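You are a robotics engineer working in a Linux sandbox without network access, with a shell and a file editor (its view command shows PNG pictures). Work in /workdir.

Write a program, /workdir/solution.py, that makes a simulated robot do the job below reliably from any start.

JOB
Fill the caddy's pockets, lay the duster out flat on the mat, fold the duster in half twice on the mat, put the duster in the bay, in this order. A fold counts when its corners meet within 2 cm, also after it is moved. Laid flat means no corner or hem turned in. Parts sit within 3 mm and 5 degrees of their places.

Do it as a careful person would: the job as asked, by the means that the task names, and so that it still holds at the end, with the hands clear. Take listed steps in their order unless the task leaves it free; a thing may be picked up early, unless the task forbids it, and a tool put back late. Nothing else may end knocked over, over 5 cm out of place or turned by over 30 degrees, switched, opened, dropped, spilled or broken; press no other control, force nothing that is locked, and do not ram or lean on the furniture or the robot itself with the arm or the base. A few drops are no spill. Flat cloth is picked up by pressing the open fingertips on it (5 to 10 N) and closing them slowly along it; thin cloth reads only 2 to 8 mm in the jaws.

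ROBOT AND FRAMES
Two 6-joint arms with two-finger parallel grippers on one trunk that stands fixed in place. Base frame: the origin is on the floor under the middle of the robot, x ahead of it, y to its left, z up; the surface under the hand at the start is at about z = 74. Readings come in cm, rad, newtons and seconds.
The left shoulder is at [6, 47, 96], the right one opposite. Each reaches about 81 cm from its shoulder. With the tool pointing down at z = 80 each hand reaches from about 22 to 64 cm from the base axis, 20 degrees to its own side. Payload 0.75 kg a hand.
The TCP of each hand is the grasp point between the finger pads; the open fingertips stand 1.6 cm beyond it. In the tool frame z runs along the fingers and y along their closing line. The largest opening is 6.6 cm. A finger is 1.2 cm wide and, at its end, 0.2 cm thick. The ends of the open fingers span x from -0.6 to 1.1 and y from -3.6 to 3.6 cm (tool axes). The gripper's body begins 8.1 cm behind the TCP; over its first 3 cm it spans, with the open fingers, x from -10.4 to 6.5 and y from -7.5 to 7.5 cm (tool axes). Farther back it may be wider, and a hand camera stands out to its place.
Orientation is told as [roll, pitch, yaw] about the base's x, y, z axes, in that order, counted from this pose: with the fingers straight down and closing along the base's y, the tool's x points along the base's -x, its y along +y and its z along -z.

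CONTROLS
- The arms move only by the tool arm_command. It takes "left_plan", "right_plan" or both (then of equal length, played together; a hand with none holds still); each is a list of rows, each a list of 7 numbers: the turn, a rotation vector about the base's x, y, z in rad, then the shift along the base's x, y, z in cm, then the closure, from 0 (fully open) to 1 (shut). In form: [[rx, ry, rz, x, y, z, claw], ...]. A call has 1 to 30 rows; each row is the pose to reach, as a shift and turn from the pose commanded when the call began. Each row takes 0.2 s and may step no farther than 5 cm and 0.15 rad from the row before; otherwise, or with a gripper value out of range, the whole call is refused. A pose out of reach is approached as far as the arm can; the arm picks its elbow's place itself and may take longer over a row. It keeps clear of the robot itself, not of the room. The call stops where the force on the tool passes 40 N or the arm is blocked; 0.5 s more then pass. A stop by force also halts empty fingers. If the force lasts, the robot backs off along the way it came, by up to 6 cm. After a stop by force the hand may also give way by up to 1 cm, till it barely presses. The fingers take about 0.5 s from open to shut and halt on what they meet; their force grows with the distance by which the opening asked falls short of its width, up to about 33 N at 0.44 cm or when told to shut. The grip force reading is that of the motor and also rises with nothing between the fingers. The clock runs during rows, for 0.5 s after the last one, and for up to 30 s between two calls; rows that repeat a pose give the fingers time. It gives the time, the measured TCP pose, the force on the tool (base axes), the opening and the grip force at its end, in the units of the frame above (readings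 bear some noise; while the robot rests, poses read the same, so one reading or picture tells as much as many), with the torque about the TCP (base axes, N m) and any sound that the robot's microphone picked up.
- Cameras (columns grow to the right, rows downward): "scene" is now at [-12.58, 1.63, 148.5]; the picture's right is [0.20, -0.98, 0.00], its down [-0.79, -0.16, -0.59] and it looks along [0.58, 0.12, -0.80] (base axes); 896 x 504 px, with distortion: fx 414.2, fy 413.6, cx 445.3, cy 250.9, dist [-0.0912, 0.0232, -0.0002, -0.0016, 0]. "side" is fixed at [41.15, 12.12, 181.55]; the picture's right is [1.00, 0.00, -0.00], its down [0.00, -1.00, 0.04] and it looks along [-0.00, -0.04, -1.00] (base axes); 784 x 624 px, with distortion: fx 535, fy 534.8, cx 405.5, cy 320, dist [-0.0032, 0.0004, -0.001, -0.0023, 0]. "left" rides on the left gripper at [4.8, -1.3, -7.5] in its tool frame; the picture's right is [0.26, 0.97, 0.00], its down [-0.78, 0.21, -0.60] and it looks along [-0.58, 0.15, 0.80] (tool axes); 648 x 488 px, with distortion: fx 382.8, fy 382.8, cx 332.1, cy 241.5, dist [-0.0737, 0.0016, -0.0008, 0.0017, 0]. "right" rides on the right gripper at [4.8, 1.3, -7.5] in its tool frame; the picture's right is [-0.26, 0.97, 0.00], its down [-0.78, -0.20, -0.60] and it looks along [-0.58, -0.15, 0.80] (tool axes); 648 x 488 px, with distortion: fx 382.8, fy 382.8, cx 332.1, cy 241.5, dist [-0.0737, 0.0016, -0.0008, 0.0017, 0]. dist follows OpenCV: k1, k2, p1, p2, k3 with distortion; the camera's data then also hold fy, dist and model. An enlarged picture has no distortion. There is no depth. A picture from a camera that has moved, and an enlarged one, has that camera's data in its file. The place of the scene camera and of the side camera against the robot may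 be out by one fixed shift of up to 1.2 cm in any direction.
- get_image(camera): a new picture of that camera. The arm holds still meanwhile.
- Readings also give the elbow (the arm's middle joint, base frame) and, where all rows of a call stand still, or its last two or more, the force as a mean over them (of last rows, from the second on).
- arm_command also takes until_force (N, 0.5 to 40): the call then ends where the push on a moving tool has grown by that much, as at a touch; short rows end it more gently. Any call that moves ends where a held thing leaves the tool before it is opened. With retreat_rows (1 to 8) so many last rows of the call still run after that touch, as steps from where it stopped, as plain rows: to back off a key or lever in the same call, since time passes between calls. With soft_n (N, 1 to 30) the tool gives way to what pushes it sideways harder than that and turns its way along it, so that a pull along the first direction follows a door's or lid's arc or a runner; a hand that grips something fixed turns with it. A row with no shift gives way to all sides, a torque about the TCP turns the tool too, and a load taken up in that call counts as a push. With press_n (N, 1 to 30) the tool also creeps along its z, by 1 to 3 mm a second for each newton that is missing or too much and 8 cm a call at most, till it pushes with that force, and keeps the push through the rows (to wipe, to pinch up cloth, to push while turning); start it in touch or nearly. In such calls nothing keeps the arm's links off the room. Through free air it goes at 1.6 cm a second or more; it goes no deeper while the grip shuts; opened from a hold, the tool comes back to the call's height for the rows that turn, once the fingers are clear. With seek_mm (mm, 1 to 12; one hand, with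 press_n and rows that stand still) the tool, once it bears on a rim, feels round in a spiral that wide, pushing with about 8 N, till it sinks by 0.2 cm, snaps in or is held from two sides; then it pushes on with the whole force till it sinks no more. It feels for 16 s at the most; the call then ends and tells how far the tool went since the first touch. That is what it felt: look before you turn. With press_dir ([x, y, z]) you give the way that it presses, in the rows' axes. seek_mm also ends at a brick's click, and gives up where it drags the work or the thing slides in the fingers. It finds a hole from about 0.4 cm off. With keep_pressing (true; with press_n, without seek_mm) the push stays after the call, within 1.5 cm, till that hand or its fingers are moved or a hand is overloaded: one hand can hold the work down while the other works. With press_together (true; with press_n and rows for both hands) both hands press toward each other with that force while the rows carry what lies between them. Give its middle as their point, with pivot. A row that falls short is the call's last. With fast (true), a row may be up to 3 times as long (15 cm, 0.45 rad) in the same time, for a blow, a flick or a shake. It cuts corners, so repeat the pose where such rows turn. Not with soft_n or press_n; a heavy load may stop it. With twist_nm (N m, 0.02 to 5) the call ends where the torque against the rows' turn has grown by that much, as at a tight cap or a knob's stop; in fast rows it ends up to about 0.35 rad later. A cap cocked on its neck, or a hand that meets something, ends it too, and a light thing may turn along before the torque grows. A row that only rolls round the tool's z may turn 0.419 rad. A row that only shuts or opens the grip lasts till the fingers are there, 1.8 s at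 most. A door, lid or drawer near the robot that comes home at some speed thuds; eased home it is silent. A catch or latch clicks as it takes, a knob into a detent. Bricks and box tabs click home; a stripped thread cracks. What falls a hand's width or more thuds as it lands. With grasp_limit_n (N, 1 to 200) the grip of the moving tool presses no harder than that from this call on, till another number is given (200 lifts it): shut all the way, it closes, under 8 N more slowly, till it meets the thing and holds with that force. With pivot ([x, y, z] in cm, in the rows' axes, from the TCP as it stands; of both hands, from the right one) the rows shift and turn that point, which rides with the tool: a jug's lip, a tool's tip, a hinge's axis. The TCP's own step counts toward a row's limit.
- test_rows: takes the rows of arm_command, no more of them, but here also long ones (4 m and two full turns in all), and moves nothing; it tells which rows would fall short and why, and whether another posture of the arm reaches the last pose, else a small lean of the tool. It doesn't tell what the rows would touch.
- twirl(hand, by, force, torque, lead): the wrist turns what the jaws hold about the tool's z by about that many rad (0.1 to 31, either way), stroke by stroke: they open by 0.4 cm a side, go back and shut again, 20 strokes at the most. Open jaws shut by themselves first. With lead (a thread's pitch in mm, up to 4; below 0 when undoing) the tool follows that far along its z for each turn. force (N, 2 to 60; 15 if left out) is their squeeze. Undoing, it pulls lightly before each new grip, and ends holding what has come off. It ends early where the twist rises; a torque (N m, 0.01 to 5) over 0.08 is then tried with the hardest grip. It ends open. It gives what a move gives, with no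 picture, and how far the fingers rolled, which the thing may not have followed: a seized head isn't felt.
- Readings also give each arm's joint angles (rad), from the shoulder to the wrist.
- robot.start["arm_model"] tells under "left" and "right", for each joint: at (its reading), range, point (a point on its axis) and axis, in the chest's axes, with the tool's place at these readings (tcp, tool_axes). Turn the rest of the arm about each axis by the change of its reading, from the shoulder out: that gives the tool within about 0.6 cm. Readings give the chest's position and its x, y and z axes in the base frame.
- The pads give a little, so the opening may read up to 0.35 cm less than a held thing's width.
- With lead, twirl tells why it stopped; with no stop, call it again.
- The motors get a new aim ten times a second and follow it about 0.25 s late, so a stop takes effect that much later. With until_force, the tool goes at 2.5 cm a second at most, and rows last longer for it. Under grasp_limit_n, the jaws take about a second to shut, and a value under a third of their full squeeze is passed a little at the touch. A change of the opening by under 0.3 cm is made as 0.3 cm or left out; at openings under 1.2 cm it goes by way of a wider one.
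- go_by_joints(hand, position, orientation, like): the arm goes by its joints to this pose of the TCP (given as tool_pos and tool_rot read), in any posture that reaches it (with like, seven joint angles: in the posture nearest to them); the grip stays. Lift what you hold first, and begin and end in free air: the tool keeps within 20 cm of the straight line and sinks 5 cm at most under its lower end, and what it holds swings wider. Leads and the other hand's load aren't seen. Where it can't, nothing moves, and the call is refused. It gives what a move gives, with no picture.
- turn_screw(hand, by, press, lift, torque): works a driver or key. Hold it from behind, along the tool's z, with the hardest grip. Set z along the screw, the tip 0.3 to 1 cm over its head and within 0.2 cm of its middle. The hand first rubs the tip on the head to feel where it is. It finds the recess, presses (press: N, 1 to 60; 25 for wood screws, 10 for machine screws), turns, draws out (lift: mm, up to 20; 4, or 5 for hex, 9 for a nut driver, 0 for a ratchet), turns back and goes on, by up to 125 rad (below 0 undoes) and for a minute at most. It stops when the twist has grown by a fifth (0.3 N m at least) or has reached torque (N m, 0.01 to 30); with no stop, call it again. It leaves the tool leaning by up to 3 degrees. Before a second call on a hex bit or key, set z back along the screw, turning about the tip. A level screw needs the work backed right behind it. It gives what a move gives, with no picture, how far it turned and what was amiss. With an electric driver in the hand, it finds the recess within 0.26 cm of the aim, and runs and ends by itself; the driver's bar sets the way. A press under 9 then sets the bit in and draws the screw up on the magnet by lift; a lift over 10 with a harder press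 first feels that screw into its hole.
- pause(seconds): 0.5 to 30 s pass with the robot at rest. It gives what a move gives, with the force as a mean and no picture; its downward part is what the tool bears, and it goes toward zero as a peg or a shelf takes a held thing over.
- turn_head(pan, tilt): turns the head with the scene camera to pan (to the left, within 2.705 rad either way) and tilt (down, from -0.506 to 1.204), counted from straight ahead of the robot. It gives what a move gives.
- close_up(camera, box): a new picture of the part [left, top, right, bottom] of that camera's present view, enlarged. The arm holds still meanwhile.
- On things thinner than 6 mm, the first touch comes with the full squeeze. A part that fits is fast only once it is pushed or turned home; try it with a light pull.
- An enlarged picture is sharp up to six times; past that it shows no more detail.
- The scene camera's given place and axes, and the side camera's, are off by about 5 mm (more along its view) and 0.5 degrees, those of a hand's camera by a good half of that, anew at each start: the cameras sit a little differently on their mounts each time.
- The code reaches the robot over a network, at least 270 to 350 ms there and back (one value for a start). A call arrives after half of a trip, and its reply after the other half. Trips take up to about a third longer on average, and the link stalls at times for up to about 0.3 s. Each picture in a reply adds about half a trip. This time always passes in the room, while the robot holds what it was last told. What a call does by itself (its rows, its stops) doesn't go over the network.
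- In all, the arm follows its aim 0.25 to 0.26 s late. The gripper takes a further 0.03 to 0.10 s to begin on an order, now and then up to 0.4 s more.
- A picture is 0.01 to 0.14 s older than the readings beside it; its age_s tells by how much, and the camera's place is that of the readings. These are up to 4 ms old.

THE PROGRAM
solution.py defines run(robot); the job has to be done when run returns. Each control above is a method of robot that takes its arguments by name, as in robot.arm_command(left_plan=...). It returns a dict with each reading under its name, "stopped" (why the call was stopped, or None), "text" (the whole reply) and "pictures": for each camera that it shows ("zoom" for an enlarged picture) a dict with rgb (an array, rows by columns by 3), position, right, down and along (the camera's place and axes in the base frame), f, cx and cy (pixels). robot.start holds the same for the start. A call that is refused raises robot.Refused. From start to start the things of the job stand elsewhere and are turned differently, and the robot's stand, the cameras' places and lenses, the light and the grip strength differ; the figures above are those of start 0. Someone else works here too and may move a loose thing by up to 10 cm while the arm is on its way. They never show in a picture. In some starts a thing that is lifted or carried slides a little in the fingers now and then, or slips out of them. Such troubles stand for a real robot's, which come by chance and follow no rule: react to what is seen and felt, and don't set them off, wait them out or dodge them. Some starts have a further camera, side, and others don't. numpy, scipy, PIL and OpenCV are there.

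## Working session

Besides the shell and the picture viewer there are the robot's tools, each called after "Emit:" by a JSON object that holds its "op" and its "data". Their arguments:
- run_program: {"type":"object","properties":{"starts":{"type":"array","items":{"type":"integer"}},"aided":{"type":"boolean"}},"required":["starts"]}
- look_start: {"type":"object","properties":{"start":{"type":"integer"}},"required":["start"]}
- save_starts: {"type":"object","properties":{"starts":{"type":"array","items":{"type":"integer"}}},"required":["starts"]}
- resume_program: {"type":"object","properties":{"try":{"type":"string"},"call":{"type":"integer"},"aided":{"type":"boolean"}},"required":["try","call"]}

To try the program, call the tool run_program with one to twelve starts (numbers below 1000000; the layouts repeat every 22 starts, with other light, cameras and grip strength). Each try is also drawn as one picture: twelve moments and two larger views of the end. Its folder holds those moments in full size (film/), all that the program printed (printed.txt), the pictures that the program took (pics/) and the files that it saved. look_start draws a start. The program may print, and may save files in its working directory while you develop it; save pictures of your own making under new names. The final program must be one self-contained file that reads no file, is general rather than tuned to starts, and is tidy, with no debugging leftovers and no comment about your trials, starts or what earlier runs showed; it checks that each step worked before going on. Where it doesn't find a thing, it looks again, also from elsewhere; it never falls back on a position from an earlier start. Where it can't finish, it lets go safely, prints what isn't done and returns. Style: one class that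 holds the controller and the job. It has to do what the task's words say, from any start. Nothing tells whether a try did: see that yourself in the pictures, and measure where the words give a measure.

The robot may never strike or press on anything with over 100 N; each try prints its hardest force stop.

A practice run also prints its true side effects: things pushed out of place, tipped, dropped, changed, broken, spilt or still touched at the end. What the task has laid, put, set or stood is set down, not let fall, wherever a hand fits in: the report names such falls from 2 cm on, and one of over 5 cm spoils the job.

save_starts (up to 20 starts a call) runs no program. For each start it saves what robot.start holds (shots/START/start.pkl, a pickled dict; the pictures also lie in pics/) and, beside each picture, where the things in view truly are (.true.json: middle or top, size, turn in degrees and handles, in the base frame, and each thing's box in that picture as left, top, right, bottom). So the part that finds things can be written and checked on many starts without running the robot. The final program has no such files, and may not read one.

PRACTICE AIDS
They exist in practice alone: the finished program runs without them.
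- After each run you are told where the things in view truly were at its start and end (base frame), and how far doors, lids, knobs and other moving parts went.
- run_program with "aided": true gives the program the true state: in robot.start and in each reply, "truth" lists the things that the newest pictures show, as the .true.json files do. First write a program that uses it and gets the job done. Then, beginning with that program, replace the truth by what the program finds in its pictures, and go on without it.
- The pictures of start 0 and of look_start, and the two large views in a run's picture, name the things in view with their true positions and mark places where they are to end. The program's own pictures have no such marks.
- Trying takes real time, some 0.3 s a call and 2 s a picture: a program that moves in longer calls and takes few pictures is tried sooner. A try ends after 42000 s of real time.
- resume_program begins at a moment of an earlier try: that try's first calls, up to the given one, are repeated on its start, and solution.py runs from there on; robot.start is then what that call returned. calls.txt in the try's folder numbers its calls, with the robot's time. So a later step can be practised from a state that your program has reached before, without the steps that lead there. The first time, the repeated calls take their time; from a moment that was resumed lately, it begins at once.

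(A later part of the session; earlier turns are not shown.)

```bash
cd /workdir; python3 dev/states.py last 9; for r in runs/023*; do echo == $r; grep -E "LOOK|FOLD|STOP|SHORT|Error|o=0.0 " $r/log.txt | cut -c1-200; done
```

```text
== runs/023_start0
[3|p1|t4|r9] LOOK 0.29 at [ 4.44 17.58] [10.88 25.72] -14 [4.42 0.13 3.8  6.71] 4.06 true 0.27 top 5.7 [8.6, 14.2, 19.8, 12.3, 21.7, 8.1]
[8|p1|t22|r96]   up l [48.68 27.99 75.4 ] o=0.0 g=23.1
[19|p2|t49|r239] LOOK 0.29 at [-4.87  7.37] [14.71 18.43] -22 [1.42 1.4  6.04 1.68] 3.77 true 0.29 top 5.4 [0.4, 11.8, 10.4, 15.8, 11.5, 16.2]
[32|p3|t98|r586] LOOK 0.44 at [-5.76 10.69] [23.24 19.01] -11 [14.38  7.57  0.21  1.81] 5.90 true 0.41 top 4.0 [24.5, 17.4, 12.8, 21.7, 10.5, 23.6]
[43|p4|t128|r782] LOOK 0.41 at [-1.98  4.88] [18.69 21.67] -19 [13.31  3.58  1.81  1.31] 6.13 true 0.39 top 4.3 [20.8, 11.6, 10.7, 22.3, 31.4, 1.6]
[54|p5|t159|r985] LOOK 0.40 at [-9.82  6.65] [12.83 28.66] 21 [2.37 3.44 6.82 3.79] 3.00 true 0.41 top 3.3 [7.8, 18.5, 18.2, 14.0, 26.2, 10.6]
[65|p6|t190|r1176] LOOK 0.44 at [-9.07  3.98] [19.1  23.59] 35 [ 1.7  13.12  1.32  2.49] 6.85 true 0.46 top 3.4 [23.9, 10.7, 16.0, 21.2, 29.6, 5.4]
[77|p6|t232|r1551]    SHORT right hand out of reach, approached as far as the arm can: row 14 (row 14: joint 2 at its end (1 is at the shoulder); short by 0.6 cm and 0.07 rad)
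[78|p6|t234|r1560]    SHORT right hand out of reach, approached as far as the arm can: row 1 (row 1: joint 2 at its end (1 is at the shoulder); short by 0.9 cm and 0.0 rad)
[79|p6|t235|r1578]    SHORT right hand out of reach, approached as far as the arm can: row 1 (row 1: joint 2 at its end (1 is at the shoulder); short by 0.5 cm and 0.0 rad)
[82|p7|t245|r1624] LOOK 0.34 at [ -3.46 -11.14] [17.92 21.64] -14 [ 0.59  3.21 14.11  3.03] 8.92 true 0.38 top 5.6 [18.1, 19.6, 25.1, 18.4, 33.9, 6.2]
[94|p7|t291|r2152]    STOPPED stopped in row 18 (right hand): the arm was blocked; the commanded pose is now the measured one
[95|p7|t293|r2177]    STOPPED stopped in row 6 (right hand): the force on the tool passed its limit at 41 N (the readings are from after the stop); the commanded pose is now the measured one
[95|p7|t293|r2177]    SHORT right hand out of reach, approached as far as the arm can: row 6 (row 6: joint 2 at its end (1 is at the shoulder); short by 0.9 cm and 0.0 rad)
[98|p8|t302|r2214] LOOK 0.40 at [ 7.1  -2.11] [10.88 35.68] 30 [8.14 0.74 1.38 6.51] 4.65 true 0.38 top 3.5 [14.8, 23.2, 26.9, 14.9, 37.1, 5.5]
[109|p9|t333|r2435] LOOK 0.35 at [-6.59  6.77] [ 9.75 32.22] 11 [3.24 4.09 4.02 3.72] 3.32 true 0.38 top 2.7 [27.4, 11.3, 18.0, 20.4, 37.1, 7.4]
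== runs/023_start11
[3|p1|t5|r10] LOOK 0.26 at [-2.27 23.16] [10.01 24.27] 10 [4.32 0.48 2.09 4.  ] 3.52 true 0.23 top 4.9 [8.0, 14.0, 15.8, 9.9, 21.9, 5.9]
[10|p1|t29|r154]    SHORT left hand out of reach, approached as far as the arm can: row 19 (row 19: the arm is stretched; short by 1.2 cm and 0.035 rad)
[15|p2|t41|r231] LOOK 0.30 at [-4.01 16.91] [10.1  26.38] 12 [0.15 2.05 2.9  2.95] 2.00 true 0.28 top 4.8 [13.4, 13.7, 9.1, 16.6, 25.5, 5.8]
[20|p2|t56|r327]   up l [41.4  17.01 75.39] o=0.19 g=33.0 r [44.59 -4.15 74.88] o=0.0 g=26.0
[39|p3|t94|r639] LOOK 0.56 at [8.26 3.86] [23.28 26.49] 46 [ 3.85  0.77  2.76 16.57] 9.41 true 0.55 top 3.6 [19.3, 24.4, 28.6, 24.8, 39.1, 8.4]
[52|p4|t128|r906] LOOK 1.00 at [-2.45  2.99] [29.37 29.44] 1 [0.54 0.1  0.34 2.54] 1.59 true 0.97 top 1.4 [26.6, 27.4, 29.1, 29.4, 41.4, 38.0]
[66|p5|t166|r1161] LOOK 0.95 at [-3.09  1.54] [28.25 29.29] -5 [2.09 0.81 2.7  0.76] 1.89 true 0.93 top 2.0 [26.7, 27.9, 24.9, 29.0, 40.5, 36.1]
[79|p6|t200|r1412] LOOK 0.96 at [-3.76  0.97] [28.28 29.34] -7 [2.33 1.36 1.59 0.23] 1.47 true 0.94 top 2.2 [27.4, 27.4, 26.5, 28.8, 41.3, 36.4]
[93|p7|t235|r1672] LOOK 0.97 at [-4.02  1.82] [28.88 29.07] -4 [2.65 0.52 1.25 0.51] 1.62 true 0.96 top 1.4 [26.0, 27.7, 28.7, 28.4, 41.3, 36.8]
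[106|p8|t269|r1927] LOOK 1.01 at [-2.68  2.5 ] [29.39 29.46] -1 [2.11 0.11 0.57 0.25] 1.44 true 0.98 top 1.0 [27.2, 27.5, 29.1, 29.0, 41.5, 38.2]
[110|p8|t285|r2025]    STOPPED stopped in row 10 (right hand): the held thing left the tool; the commanded pose is now the measured one
[119|p9|t306|r2214] LOOK 1.02 at [-2.28  2.03] [29.71 29.59] -2 [2.32 0.17 0.2  0.23] 1.44 true 1.0 top 1.0 [27.7, 27.7, 29.3, 29.6, 42.0, 38.8]
== runs/023_start14
[3|p1|t5|r10] LOOK 0.21 at [ 5.02 20.55] [ 7.66 25.19] -11 [3.53 1.25 1.77 2.24] 1.99 true 0.2 top 4.8 [9.2, 12.9, 10.3, 16.1, 21.4, 7.2]
[14|p2|t35|r165] LOOK 0.41 at [-3.69  7.68] [12.95 27.83] -14 [2.38 2.12 0.74 2.37] 1.58 true 0.41 top 6.7 [7.4, 23.4, 7.0, 16.5, 17.8, 21.9]
[30|p3|t75|r485] LOOK 0.36 at [12.65 -1.62] [10.92 29.12] -9 [6.52 0.95 4.32 1.56] 2.78 true 0.35 top 3.8 [14.7, 18.7, 10.2, 22.1, 22.5, 24.7]
[51|p4|t129|r942] LOOK 0.55 at [ 9.45 -1.26] [20.26 27.48] 40 [ 4.94  1.54  2.5  14.22] 7.47 true 0.54 top 4.3 [23.0, 21.5, 24.3, 28.5, 35.9, 6.4]
[56|p4|t147|r1058]   up l [52.66 16.35 75.23] o=0.63 g=16.0 r [38.54  4.34 74.63] o=0.0 g=26.3
[69|p5|t184|r1493] LOOK 0.56 at [-2.32 -3.82] [26.73 21.69] -6 [16.13  4.61  1.03  2.57] 7.87 true 0.56 top 3.3 [23.8, 23.9, 24.6, 28.7, 36.6, 5.0]
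[82|p6|t222|r1789] LOOK 0.67 at [-0.68  0.29] [28.05 20.69] 4 [1.43 2.82 1.09 1.66] 1.87 true 0.67 top 3.4 [13.9, 22.4, 21.3, 27.7, 33.4, 26.1]
[97|p7|t267|r2149] LOOK 0.95 at [1.01 1.07] [28.31 29.31] 6 [0.18 2.97 1.35 0.1 ] 1.97 true 0.93 top 2.5 [28.3, 29.1, 24.4, 28.7, 40.2, 37.9]
[101|p7|t280|r2204]    STOPPED stopped in row 9 (right hand): the held thing left the tool; the commanded pose is now the measured one
[112|p8|t305|r2365] LOOK 0.99 at [ 1.97 -1.36] [29.2 29.2] -5 [0.3  0.68 0.21 0.96] 0.70 true 0.97 top 1.3 [28.5, 28.6, 28.9, 29.1, 41.4, 39.9]
[112|p8|t305|r2365] FOLD1
[122|p9|t347|r2656] LOOK 0.46 at [ 0.33 -3.36] [13.48 29.7 ] -2 [1.16 0.67 0.46 0.91] 1.15 true 0.48 top 3.1 [1.8, 28.6, 2.5, 28.9, 29.5, 28.1]
== runs/023_start16
[3|p1|t5|r11] LOOK 0.25 at [ 3.69 22.56] [ 8.95 24.08] -23 [3.21 1.83 3.19 5.06] 3.10 true 0.24 top 6.2 [8.5, 13.1, 16.6, 12.1, 21.4, 7.8]
[8|p1|t17|r57]   up l [36.64 10.86 75.23] o=0.0 g=25.7
[19|p2|t45|r224] LOOK 0.30 at [-2.89 14.63] [11.1  23.82] -13 [4.27 1.45 1.77 1.73] 1.96 true 0.33 top 4.1 [11.9, 14.5, 12.2, 14.0, 4.8, 17.6]
[24|p2|t60|r314]   up l [41.72 12.09 75.28] o=0.5 g=20.7 r [35.95 -1.37 74.98] o=0.0 g=25.7
[29|p2|t70|r419]   up r [36.13 -0.05 75.13] o=0.0 g=25.5
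[36|p2|t92|r687]    STOPPED stopped in row 20 (right hand): the arm was blocked; the commanded pose is now the measured one
[43|p3|t117|r945] LOOK 0.41 at [11.19  1.75] [17.58 19.95] -20 [3.6  2.72 3.33 5.26] 3.46 true 0.44 top 3.8 [22.0, 12.8, 9.0, 17.3, 12.1, 16.7]
[59|p4|t161|r1331] LOOK 0.75 at [5.9  0.01] [24.93 27.61] 26 [7.62 3.53 0.32 6.35] 3.94 true 0.76 top 2.5 [20.4, 7.4, 20.9, 27.1, 25.7, 24.0]
[65|p4|t188|r1501]   up l [32.64 -0.42 75.45] o=0.17 g=33.1 r [ 42.48 -20.7   76.28] o=0.0 g=25.7
[70|p4|t197|r1563]   up r [ 42.91 -19.34  75.7 ] o=0.0 g=25.8
[75|p4|t207|r1627]   up r [ 43.17 -18.04  75.88] o=0.0 g=25.6
[79|p5|t215|r1671] LOOK 0.77 at [5.06 0.89] [25.69 27.68] 24 [7.18 0.36 0.56 6.08] 3.93 true 0.76 top 2.5 [20.8, 6.9, 23.8, 27.9, 25.8, 26.5]
[94|p6|t258|r1973] LOOK 0.89 at [3.88 4.02] [25.81 29.25] 0 [0.58 3.31 0.51 1.23] 3.39 true 0.89 top 2.0 [20.3, 27.7, 29.7, 28.6, 36.0, 38.6]
[108|p7|t301|r2300] LOOK 0.97 at [ 1.92 -0.37] [28.9  28.95] -6 [1.39 0.58 0.91 0.19] 1.06 true 0.96 top 1.6 [27.9, 26.9, 28.7, 29.4, 41.6, 38.1]
[121|p8|t340|r2571] LOOK 0.91 at [1.96 6.62] [27.47 29.1 ] 5 [0.2  3.7  2.27 1.07] 3.18 true 0.91 top 1.9 [28.2, 27.9, 28.8, 24.6, 41.2, 36.0]
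[136|p9|t385|r2851] LOOK 0.92 at [3.56 0.57] [26.62 29.38] -1 [1.09 1.02 2.44 0.12] 2.67 true 0.92 top 1.9 [28.3, 20.7, 29.2, 29.6, 36.2, 39.5]
== runs/023_start7
[3|p1|t4|r9] LOOK 0.25 at [ 5.33 18.3 ] [ 9.57 25.27] -14 [3.39 0.47 2.48 5.5 ] 3.33 true 0.22 top 6.4 [9.4, 13.3, 12.3, 12.4, 22.1, 3.5]
[14|p2|t40|r160] LOOK 0.44 at [-7.82  4.18] [12.9  34.59] 24 [3.04 8.17 3.82 3.51] 5.38 true 0.46 top 3.3 [18.3, 21.2, 15.3, 23.9, 39.2, 6.6]
[28|p3|t78|r398] LOOK 0.50 at [2.78 0.38] [14.88 33.32] -4 [ 1.48  9.21 12.19  3.16] 5.73 true 0.47 top 3.5 [22.0, 27.0, 26.2, 20.9, 37.5, 2.4]
[42|p4|t128|r780] LOOK 0.83 at [-5.42 -0.84] [27.1 26.8] 2 [0.48 2.38 0.5  3.41] 1.86 true 0.83 top 2.2 [27.2, 22.3, 24.8, 27.0, 36.7, 34.7]
[56|p5|t169|r1049] LOOK 0.89 at [-4.13 -5.08] [26.33 29.22] -8 [1.9  2.47 1.73 2.34] 2.36 true 0.86 top 2.2 [27.8, 18.8, 27.8, 29.2, 35.2, 37.5]
[70|p6|t205|r1291] LOOK 1.01 at [-3.49 -2.88] [29.43 29.65] -3 [1.21 0.28 0.73 0.19] 0.81 true 1.0 top 1.0 [29.1, 29.3, 28.7, 29.2, 41.8, 40.5]
[70|p6|t205|r1291] FOLD1
[80|p7|t232|r1474] LOOK 0.48 at [-8.81 -2.2 ] [13.96 29.7 ] 0 [1.02 0.2  0.38 0.41] 0.95 true 0.51 top 2.0 [29.2, 1.1, 28.5, 1.6, 29.5, 28.2]
[80|p7|t232|r1474] FOLD2
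[97|p8|t286|r1848] LOOK 0.26 at [-8.17 -4.69] [10.66 23.32] -6 [7.1  1.53 2.17 0.7 ] 3.68 true 0.28 top 4.4 [19.6, 6.6, 2.7, 15.3, 13.9, 7.5]
[102|p8|t306|r2036]   up l [41.11 12.49 75.75] o=0.0 g=22.9 r [44.33 -6.2  75.32] o=0.21 g=30.0
[107|p8|t322|r2181]    STOPPED stopped in row 3 (left hand): the held thing left the tool; the commanded pose is now the measured one
[121|p9|t355|r2473] LOOK 0.72 at [-1.2  -3.91] [24.85 26.21] 27 [7.16 1.68 1.52 5.5 ] 4.23 true 0.71 top 3.7 [20.0, 24.0, 16.6, 11.2, 25.6, 22.9]
== runs/023_start9
[3|p1|t5|r9] LOOK 0.30 at [-0.96 19.4 ] [23.77 12.  ] 38 [1.02 4.95 2.29 3.08] 4.87 true 0.28 top 4.8 [6.6, 14.9, 9.4, 15.7, 21.4, 10.7]
[14|p2|t34|r132] LOOK 0.52 at [ 1.35 12.37] [22.53 23.35] -10 [13.13  4.07  0.15  2.67] 6.90 true 0.49 top 3.8 [21.7, 22.3, 23.6, 19.0, 4.7, 31.1]
[28|p3|t76|r401] LOOK 0.94 at [0.78 4.76] [28.76 29.06] -2 [0.51 3.68 0.75 2.72] 3.45 true 0.93 top 2.2 [27.0, 26.3, 26.3, 25.7, 41.5, 32.4]
[40|p4|t113|r638] LOOK 0.93 at [0.42 2.11] [27.83 29.25] -2 [0.2  2.71 2.65 0.28] 1.52 true 0.92 top 2.0 [25.9, 24.0, 28.8, 29.5, 39.5, 36.7]
[53|p5|t150|r929] LOOK 1.00 at [3.99 3.22] [29.34 29.53] -5 [0.64 0.44 2.09 0.08] 1.36 true 1.0 top 0.9 [27.6, 26.9, 28.9, 29.3, 41.5, 38.1]
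[66|p6|t184|r1153] LOOK 1.00 at [3.23 3.35] [29.23 29.58] -3 [2.18 0.44 1.85 0.2 ] 1.63 true 0.98 top 1.9 [27.7, 27.2, 27.2, 28.6, 41.5, 36.6]
[74|p6|t205|r1280]    STOPPED stopped in row 4 (left hand): the held thing left the tool; the commanded pose is now the measured one
[75|p6|t209|r1320]   down l [31.93  9.08 77.35] o=0.0 r [ 31.97 -16.18  76.87] o=0.17
[79|p7|t217|r1381] LOOK 0.43 at [  2.02 -11.49] [28.98 13.62] -19 [3.54 6.68 0.81 4.2 ] 4.72 true 0.46 top 6.4 [28.0, 14.8, 18.3, 5.3, 19.0, 29.7]
[92|p8|t255|r1657] LOOK 0.99 at [0.01 2.34] [29.31 29.41] 1 [0.44 2.26 0.93 0.39] 1.90 true 0.97 top 1.7 [26.9, 26.5, 29.2, 28.0, 40.9, 37.2]
[105|p9|t294|r1947] LOOK 0.90 at [1.67 1.31] [27.77 28.76] -8 [0.6  3.36 3.84 0.68] 2.80 true 0.89 top 2.5 [28.1, 28.9, 25.9, 22.1, 37.5, 36.5]
```

View /workdir/v/s.png

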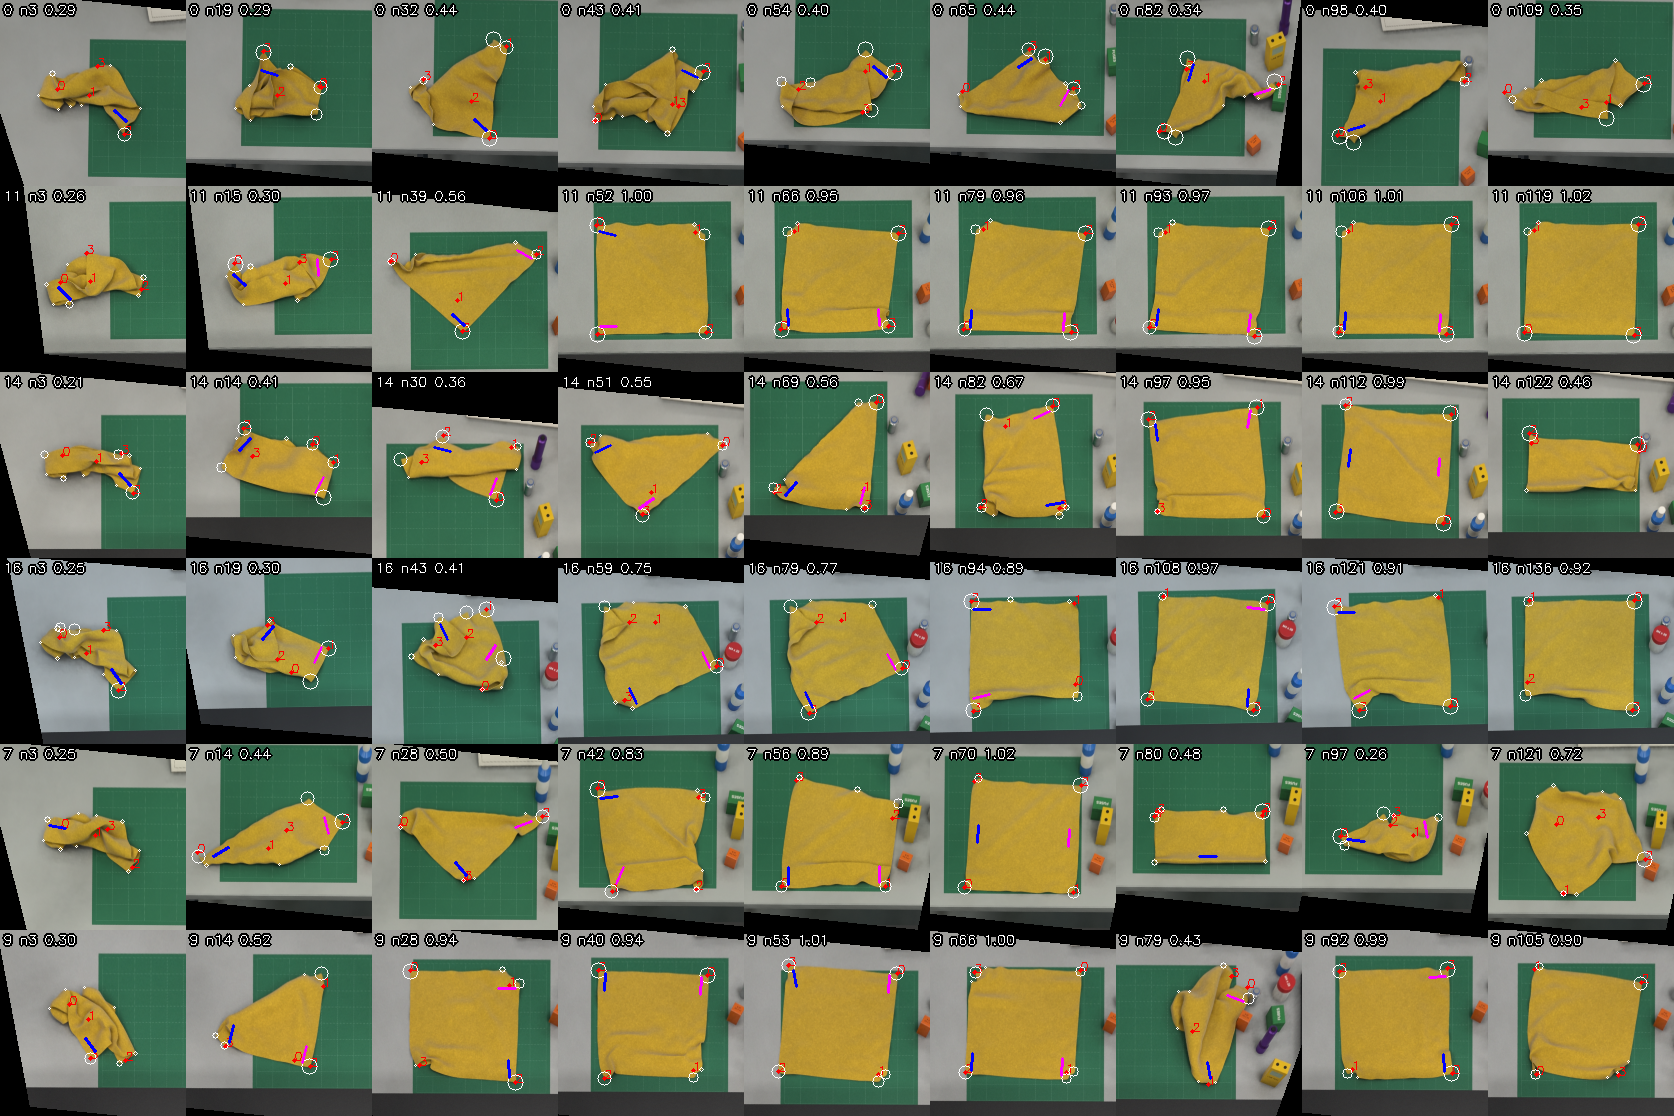

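```bash
cd /workdir; ls; wc -l src/*.py dev/*.py; cat src/a_geom.py
```

```text
cache
dev
pics
runs
shots
solution.py
src
start0
v
   375 src/a_geom.py
   125 src/b_cloth.py
   200 src/d_ctrl.py
   307 src/f_duster.py
     3 dev/build.py
    40 dev/cl.py
   130 dev/cl2.py
    39 dev/cl3.py
    82 dev/dbg.py
  1007 dev/job.py
     7 dev/last.py
   111 dev/lib.py
    10 dev/multi.py
    15 dev/sheet.py
    24 dev/states.py
    23 dev/t1.py
    10 dev/t10.py
     9 dev/t11.py
    13 dev/t12.py
    13 dev/t13.py
    12 dev/t14.py
    12 dev/t2.py
    34 dev/t3.py
    11 dev/t4.py
    20 dev/t5.py
     7 dev/t6.py
     5 dev/t7.py
    18 dev/t8.py
    16 dev/t9.py
    43 dev/tipdata.py
    77 dev/vis0.py
  2798 total
"""Fill the service caddy, then lay the duster flat, fold it twice and stow it in the bay.

Lengths are in cm and angles in rad. All places are told in a table frame: the base frame as the
scene camera sees it once that camera has been levelled on the cutting mat. Each arm is calibrated
into the same frame from its hand camera's pictures of the mat.
"""
from functools import lru_cache
from itertools import permutations
from types import SimpleNamespace as Bag

import cv2
import numpy as np
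from scipy import ndimage
from scipy.optimize import least_squares
from scipy.spatial.distance import cdist
from scipy.spatial.transform import Rotation

LEFT, RIGHT = "left", "right"
SIDE = {LEFT: 1.0, RIGHT: -1.0}
UP = np.array([0.0, 0.0, 1.0])
TABLE = 74.0
DOWNWARD = np.diag([-1.0, 1.0, -1.0])
FULL_GAP = 6.59
TIP = np.array([0.3, 0.0, 1.65])
ROW_TIME = 0.2
MAT_HALF, MAT_CELL = 18.5, 37.0 / 8.5


# ---------------------------------------------------------------- geometry

def turn(vector):
    return cv2.Rodrigues(np.asarray(vector, float))[0]


def turn_of(matrix):
    return Rotation.from_matrix(matrix).as_rotvec()


def about_y(angle):
    c, s = np.cos(angle), np.sin(angle)
    return np.array([[c, 0, s], [0, 1, 0], [-s, 0, c]])


def about_z(angle):
    c, s = np.cos(angle), np.sin(angle)
    return np.array([[c, -s, 0], [s, c, 0], [0, 0, 1]])


def wrap(angle, period=2 * np.pi):
    return (angle + period / 2) % period - period / 2


def norm(vectors):
    return np.linalg.norm(vectors, axis=-1)


def unit(vectors):
    vectors = np.asarray(vectors, float)
    return vectors / np.maximum(norm(vectors), 1e-9)[..., None]


def heading(vector):
    return float(np.arctan2(vector[1], vector[0]))


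def toward(angle):
    return np.array([np.cos(angle), np.sin(angle)])


def across(vectors):
    """The plane vectors turned a quarter to the left."""
    vectors = np.asarray(vectors, float)
    return np.stack([-vectors[..., 1], vectors[..., 0]], -1)


def at_height(points, height):
    """The plane points raised to this height over the table."""
    points = np.asarray(points, float)[..., :2]
    return np.concatenate([points, np.broadcast_to(TABLE + height, points.shape[:-1])[..., None]], -1)


def square(centre, half, yaw=0.0):
    """Corners of a rectangle, counter-clockwise from the one at +x, +y."""
    return np.asarray(centre)[:2] + (np.array([[1, 1], [-1, 1], [-1, -1], [1, -1]]) * half) @ about_z(yaw)[:2, :2].T


def tool_axes(yaw, lean=0.0):
    """A tool that faces yaw, closes level and across it, and leans its fingers forward."""
    return about_z(yaw) @ about_y(np.pi - lean)


# ---------------------------------------------------------------- kinematics

def arm_shape(model, chest, side):
    """Link lengths of an arm, with room for the errors that the calibration finds."""
    point, tcp = np.array(model["point"]), np.array(model["tcp"])
    upper = point[3] - point[1]
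    slope = np.arctan2(upper[:2] @ toward(-side * model["at"][0]), upper[2])
    return Bag(side=side, shoulder=point[1] + chest, upper=norm(upper), crank=slope - model["at"][1],
               fore=norm(point[5] - point[3]), hand=norm(tcp - point[5]),
               limits=np.delete(np.array(model["range"]), 2, 0), errors=np.zeros(15))


def forward(arm, q):
    swing, elbow = about_z(-arm.side * q[0]), q[1] + q[2]
    axes = swing @ about_y(elbow) @ about_z(-arm.side * q[3]) @ about_y(q[4]) @ about_z(-arm.side * q[5])
    wrist = (arm.upper * about_y(q[1] + arm.crank) + arm.fore * about_y(elbow))[:, 2]
    return arm.shoulder + swing @ wrist + arm.hand * axes[:, 2], axes


def inverse(arm, place, axes):
    """Joint angles with the elbow up and the wrist bent down; a stretched arm if out of reach."""
    wrist = place - arm.hand * axes[:, 2] - arm.shoulder
    span = min(norm(wrist), arm.upper + arm.fore - 1e-3)
    slope = np.arctan2(norm(wrist[:2]), wrist[2])
    up = np.arccos(np.clip((arm.upper ** 2 + span ** 2 - arm.fore ** 2) / (2 * arm.upper * span), -1, 1))
    down = np.arccos(np.clip((arm.fore ** 2 + span ** 2 - arm.upper ** 2) / (2 * arm.fore * span), -1, 1))
    rest = (about_z(heading(wrist)) @ about_y(slope + down)).T @ axes
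    return np.array([-arm.side * heading(wrist), slope - up - arm.crank, up + down + arm.crank,
                     -arm.side * np.arctan2(rest[1, 2], rest[0, 2]), np.arccos(np.clip(rest[2, 2], -1, 1)),
                     -arm.side * np.arctan2(rest[2, 1], -rest[2, 0])])


def true_pose(arm, place, axes, errors=None):
    """Where the tool really is when the motors read this pose."""
    errors = arm.errors if errors is None else errors
    place, axes = forward(arm, inverse(arm, place, axes) + errors[:6])
    return place + errors[6:9], axes


def motor_pose(arm, place, axes):
    """What the motors must read for the tool to be really at this pose."""
    return forward(arm, inverse(arm, place - arm.errors[6:9], axes) - arm.errors[:6])


def reaches(arm, place, axes, spare=1.2):
    """Whether the arm takes this pose clear of its limits and of a straight wrist."""
    place = place - arm.errors[6:9]
    if norm(place - arm.hand * axes[:, 2] - arm.shoulder) > arm.upper + arm.fore - spare:
        return False
    q = inverse(arm, place, axes) - arm.errors[:6]
    inside = np.all(q > arm.limits[:, 0] + 0.15) and np.all(q < arm.limits[:, 1] - 0.15)
    return bool(inside and q[4] > 0.25 and abs(q[3]) < 1.9)


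def rows_between(arms, starts, ends, stride, twist, least):
    """Even steps from one (place, axes, gap) of each hand to another, none longer than given.

    The tools go straight, and turn the way that their joints can follow.
    """
    angles = {hand: [inverse(arms[hand], *pose[:2]) for pose in (starts[hand], ends[hand])] for hand in starts}

    def between(hand, part):
        (place, _, gap), (q, end_q) = starts[hand], angles[hand]
        return (place + part * (ends[hand][0] - place), forward(arms[hand], q + part * (end_q - q))[1],
                gap + part * (ends[hand][2] - gap))

    count = least
    for hand in starts:
        axes = [between(hand, part)[1] for part in np.linspace(0, 1, 7)]
        swing = 6 * max(norm(turn_of(after @ before.T)) for before, after in zip(axes, axes[1:]))
        count = max(count, norm(ends[hand][0] - starts[hand][0]) / stride, swing / twist)
    count = int(np.ceil(count - 1e-6))
    return [{hand: between(hand, part) for hand in starts} for part in np.arange(1, count + 1) / count]


@lru_cache(None)
def hull_of(gap):
    """Points on the gripper's outside in the tool frame; the first eight are the finger ends."""
    points = []
    for z in (1.65, 0.8, 0.0, -1.0, -2.0, -3.5, -5.0, -6.5):
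        half, thick = min(0.6 + 0.27 * (1.7 - z), 2.4), min(0.25 + 0.52 * (1.7 - z), 4.0)
        points += [[0.3 + x, side * (gap / 2 + y), z] for x in (-half, half) for side in (-1, 1) for y in (0, thick)]
    blocks = [((-2, 2.5), np.linspace(-7.5, 7.5, 7), (-8, -11)), ((3.7, 6.5), (-2.7, 0, 2.7), (-5.6, -8.6)),
              ((-12, -9.5, -7, -4.5), (-3, 0, 3), (-8, -11.5, -15)), ((-4, 0, 4), (-4, 0, 4), (-15, -20, -23))]
    return np.array(points + [[x, y, z] for xs, ys, zs in blocks for x in xs for y in ys for z in zs], float)


def body(place, axes, gap):
    return place + hull_of(gap) @ axes.T


def tip_offset(axes):
    """From the TCP to the point midway between the fingertips' lowest edges."""
    return axes @ (TIP + [0.6 * np.clip(-axes[2, 0] / 0.2, -1, 1), 0, 0])


def tip_pose(spot, axes):
    return spot - tip_offset(axes), axes


# ---------------------------------------------------------------- cameras

def view_of(picture):
    u, _, vt = np.linalg.svd(np.stack([picture["right"], picture["down"], picture["along"]], 1))
    return Bag(rgb=picture["rgb"], axes=u @ vt, place=np.array(picture["position"], float),
               focal=np.array([picture["f"], picture.get("fy", picture["f"])], float),
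               centre=np.array([picture["cx"], picture["cy"]], float),
               dist=np.array(picture.get("dist", np.zeros(5)), float), maps={})


def posed(view, place, axes):
    return Bag(**{**vars(view), "place": place, "axes": axes})


def nudged(view, change, pivot):
    """The view turned by change[:3] about the pivot, then shifted by change[3:]."""
    rotation = turn(change[:3])
    return posed(view, pivot + rotation @ (view.place - pivot) + change[3:], rotation @ view.axes)


def project(view, points):
    local = (np.asarray(points, float) - view.place) @ view.axes
    x, y = np.moveaxis(local[..., :2] / np.maximum(local[..., 2:], 1e-3), -1, 0)
    k1, k2, p1, p2, k3 = view.dist
    r2 = np.minimum(x * x + y * y, 2.5)
    gain = 1 + r2 * (k1 + r2 * (k2 + r2 * k3))
    bent = [x * gain + 2 * p1 * x * y + p2 * (r2 + 2 * x * x), y * gain + p1 * (r2 + 2 * y * y) + 2 * p2 * x * y]
    return np.stack(bent, -1) * view.focal + view.centre


def rays(view, pixels):
    plain = (np.asarray(pixels, float) - view.centre) / view.focal
    if view.dist.any() and plain.size:
        plain = cv2.undistortPoints(plain.reshape(-1, 1, 2), np.eye(3), view.dist).reshape(plain.shape)
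    return np.concatenate([plain, np.ones(plain.shape[:-1] + (1,))], -1) @ view.axes.T


def on_level(view, pixels, height=0.0):
    """Where the pixels' rays meet the level plane at this height over the table."""
    ray = rays(view, pixels)
    return view.place + ray * ((TABLE + height - view.place[2]) / np.minimum(ray[..., 2], -0.02))[..., None]


def in_picture(view, pixels, margin=3):
    size = np.array(view.rgb.shape[1::-1])
    return np.all((pixels > margin) & (pixels < size - 1 - margin), -1)


def sample(image, pixels, outside=np.nan):
    flat = np.asarray(pixels, np.float32).reshape(-1, 2)
    grid = np.concatenate([flat, np.zeros((1000 - len(flat) % 1000, 2), np.float32)]).reshape(-1, 1000, 2)
    values = cv2.remap(image.astype(np.float32, copy=False), grid, None, cv2.INTER_LINEAR,
                       borderMode=cv2.BORDER_CONSTANT, borderValue=(outside,) * 4)
    return values.reshape((-1,) + image.shape[2:])[:len(flat)].reshape(np.shape(pixels)[:-1] + image.shape[2:])


def colours(view):
    """Smoothed colour, hue (degrees), saturation and value of a view, and its plainest masks."""
    if not view.maps:
        smooth = cv2.GaussianBlur(view.rgb.astype(np.float32), (0, 0), 0.8)
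        hue, sat, val = cv2.split(cv2.cvtColor(smooth, cv2.COLOR_RGB2HSV))
        view.maps.update(smooth=smooth, hue=hue, sat=sat, val=val,
                         green=(hue > 115) & (hue < 180) & (sat > 0.3) & (val > 35),
                         pale=(sat < 0.2) & (val > 95))
    return Bag(**view.maps)


def peak_offsets(score, steps, least):
    """For each row of scores, the place of its peak between the steps, and whether it is one."""
    score = np.nan_to_num(score)
    best = score.argmax(1)
    good = (score.max(1) > least) & (best > 0) & (best < len(steps) - 1)
    best = np.clip(best, 1, len(steps) - 2)
    before, top, after = (score[np.arange(len(best)), best + k] for k in (-1, 0, 1))
    shift = 0.5 * (before - after) / np.minimum(before - 2 * top + after, -1e-6)
    return steps[best] + np.clip(shift, -1, 1) * (steps[1] - steps[0]), good


def profiles(view, image, points, tangents, steps):
    """Cuts through the image across model edges: their pixels, normals (to the left) and values."""
    pixels = project(view, points)
    along = unit(project(view, points + 0.05 * tangents) - pixels)
    normals = -across(along)
    cuts = pixels[:, None] + steps[None, :, None] * normals[:, None]
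    return pixels, normals, np.mean([sample(image, cuts + k * along[:, None]) for k in (-1.5, 0, 1.5)], 0)


def misfit(view, match):
    return np.sum((project(view, match.points) - match.pixels) * match.normals, -1)


# ---------------------------------------------------------------- the mat

def mat_lines(mat):
    """Points on the mat's grid lines and on its rim, their tangents, and which lie on the grid."""
    run = np.arange(-17.0, 17.1, 0.85)
    free = run[np.abs(wrap(run, MAT_CELL)) > 0.4]
    lines = [(k * MAT_CELL, free, side) for k in range(-4, 5) for side in (0, 1)]
    lines += [(MAT_HALF, run, side) for side in range(4)]
    points, tangents, grid = [], [], []
    for offset, stops, side in lines:
        out = toward(mat.yaw + side * np.pi / 2)
        points.append(at_height(mat.centre + offset * out - stops[:, None] * across(out), 0.0))
        tangents.append(np.tile(np.r_[-across(out), 0], (len(stops), 1)))
        grid.append(np.full(len(stops), offset < MAT_HALF))
    return np.vstack(points), np.vstack(tangents), np.concatenate(grid)


def match_mat(view, mat, reach):
    points, tangents, grid = mat_lines(mat)
    seen = in_picture(view, project(view, points)) & ((points - view.place) @ view.axes[:, 2] > 3)
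    maps, steps = colours(view), np.arange(-reach - 3, reach + 3.1, 0.5)
    pixels, normals, cut = profiles(view, np.dstack([maps.smooth[..., 0], maps.green]),
                                    points[seen], tangents[seen], steps)
    red, green = cut[..., 0], cut[..., 1]
    inner, middle, outer = red[:, :-12], red[:, 6:-6], red[:, 12:]
    line = (middle - (inner + outer) / 2) * (middle > np.maximum(inner, outer)) * (green[:, 12:] > 0.9)
    rim = (red[:, 8:-4] - red[:, 4:-8]) / 4 * (green[:, 12:] < 0.1)
    offsets, good = peak_offsets(np.where(grid[seen, None], line, rim) * (green[:, :-12] > 0.9), steps[6:-6], 3.5)
    return Bag(points=points[seen][good], normals=normals[good],
               pixels=(pixels + offsets[:, None] * normals)[good])


def mat_votes(view, stride):
    """Sparse pixels that show mat (+1) or bare table (-1)."""
    maps = colours(view)
    green = cv2.morphologyEx(maps.green.astype(np.uint8), cv2.MORPH_OPEN, np.ones((5, 5), np.uint8))
    votes = (green * 1.0 - maps.pale)[::stride, ::stride]
    rows, columns = np.nonzero(votes)
    return np.stack([columns, rows], -1) * float(stride), votes[rows, columns]


def mat_overlap(spots, votes, centre, yaw, softness):
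    local = (spots[:, :2] - centre) @ about_z(yaw)[:2, :2]
    wrong = np.minimum((MAT_HALF - np.abs(local).max(1)) * votes, 0)
    return np.sqrt(np.log1p((wrong / softness) ** 2))


def find_mat(view):
    """The mat's centre and yaw as this view shows them, or None."""
    pixels, votes = mat_votes(view, 3)
    spots = on_level(view, pixels)
    near = norm(spots[:, :2]) < 110
    if np.sum(votes[near] > 0) < 150:
        return None
    guess = np.r_[np.median(spots[near & (votes > 0), :2], 0), 0.0]
    near &= norm(spots[:, :2] - guess[:2]) < 36
    fits = []
    for guess[2] in (-0.5, 0.0, 0.5):
        fit = least_squares(lambda a: mat_overlap(spots[near], votes[near], a[:2], a[2], 2.0), guess)
        fits.append(least_squares(lambda a: mat_overlap(spots[near], votes[near], a[:2], a[2], 0.4), fit.x))
    best = min(fits, key=lambda fit: fit.cost).x
    return Bag(centre=best[:2], yaw=wrap(best[2], np.pi / 2))


def align_to_mat(view, mat, pivot, rough):
    """The view moved till it agrees with the mat, with the edge matches that bear it out, or None."""
    if rough:
        pixels, votes = mat_votes(view, 8)
        change = np.zeros(6)
        for softness in (1.0, 0.3):
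            change = least_squares(lambda a: np.r_[
                mat_overlap(on_level(nudged(view, a, pivot), pixels), votes, mat.centre, mat.yaw, softness),
                a[:3] / 0.03, a[3:] / 0.2], change, max_nfev=25).x
        view = nudged(view, change, pivot)
    for reach in (13, 6, 3):
        match = match_mat(view, mat, reach)
        if len(match.points) < 80:
            return None
        fit = least_squares(lambda a: np.r_[misfit(nudged(view, a, pivot), match), 3 * a[:3], 0.1 * a[3:]],
                            np.zeros(6), loss="cauchy", f_scale=reach / 6)
        view = nudged(view, fit.x, pivot)
    good = np.abs(misfit(view, match)) < 0.7
    if good.mean() < 0.7 or good.sum() < 80:
        return None
    return view, Bag(**{key: value[good] for key, value in vars(match).items()})


def hand_view(arm, shot, errors=None):
    """A hand camera's picture with the place that the camera really had."""
    errors = arm.errors if errors is None else errors
    place, axes = true_pose(arm, *shot.reading, errors)
    mount = shot.reading[1].T @ (shot.view.place - shot.reading[0]) + errors[9:12]
    return posed(shot.view, place + axes @ mount, axes @ turn(errors[12:]) @ shot.reading[1].T @ shot.view.axes)
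```

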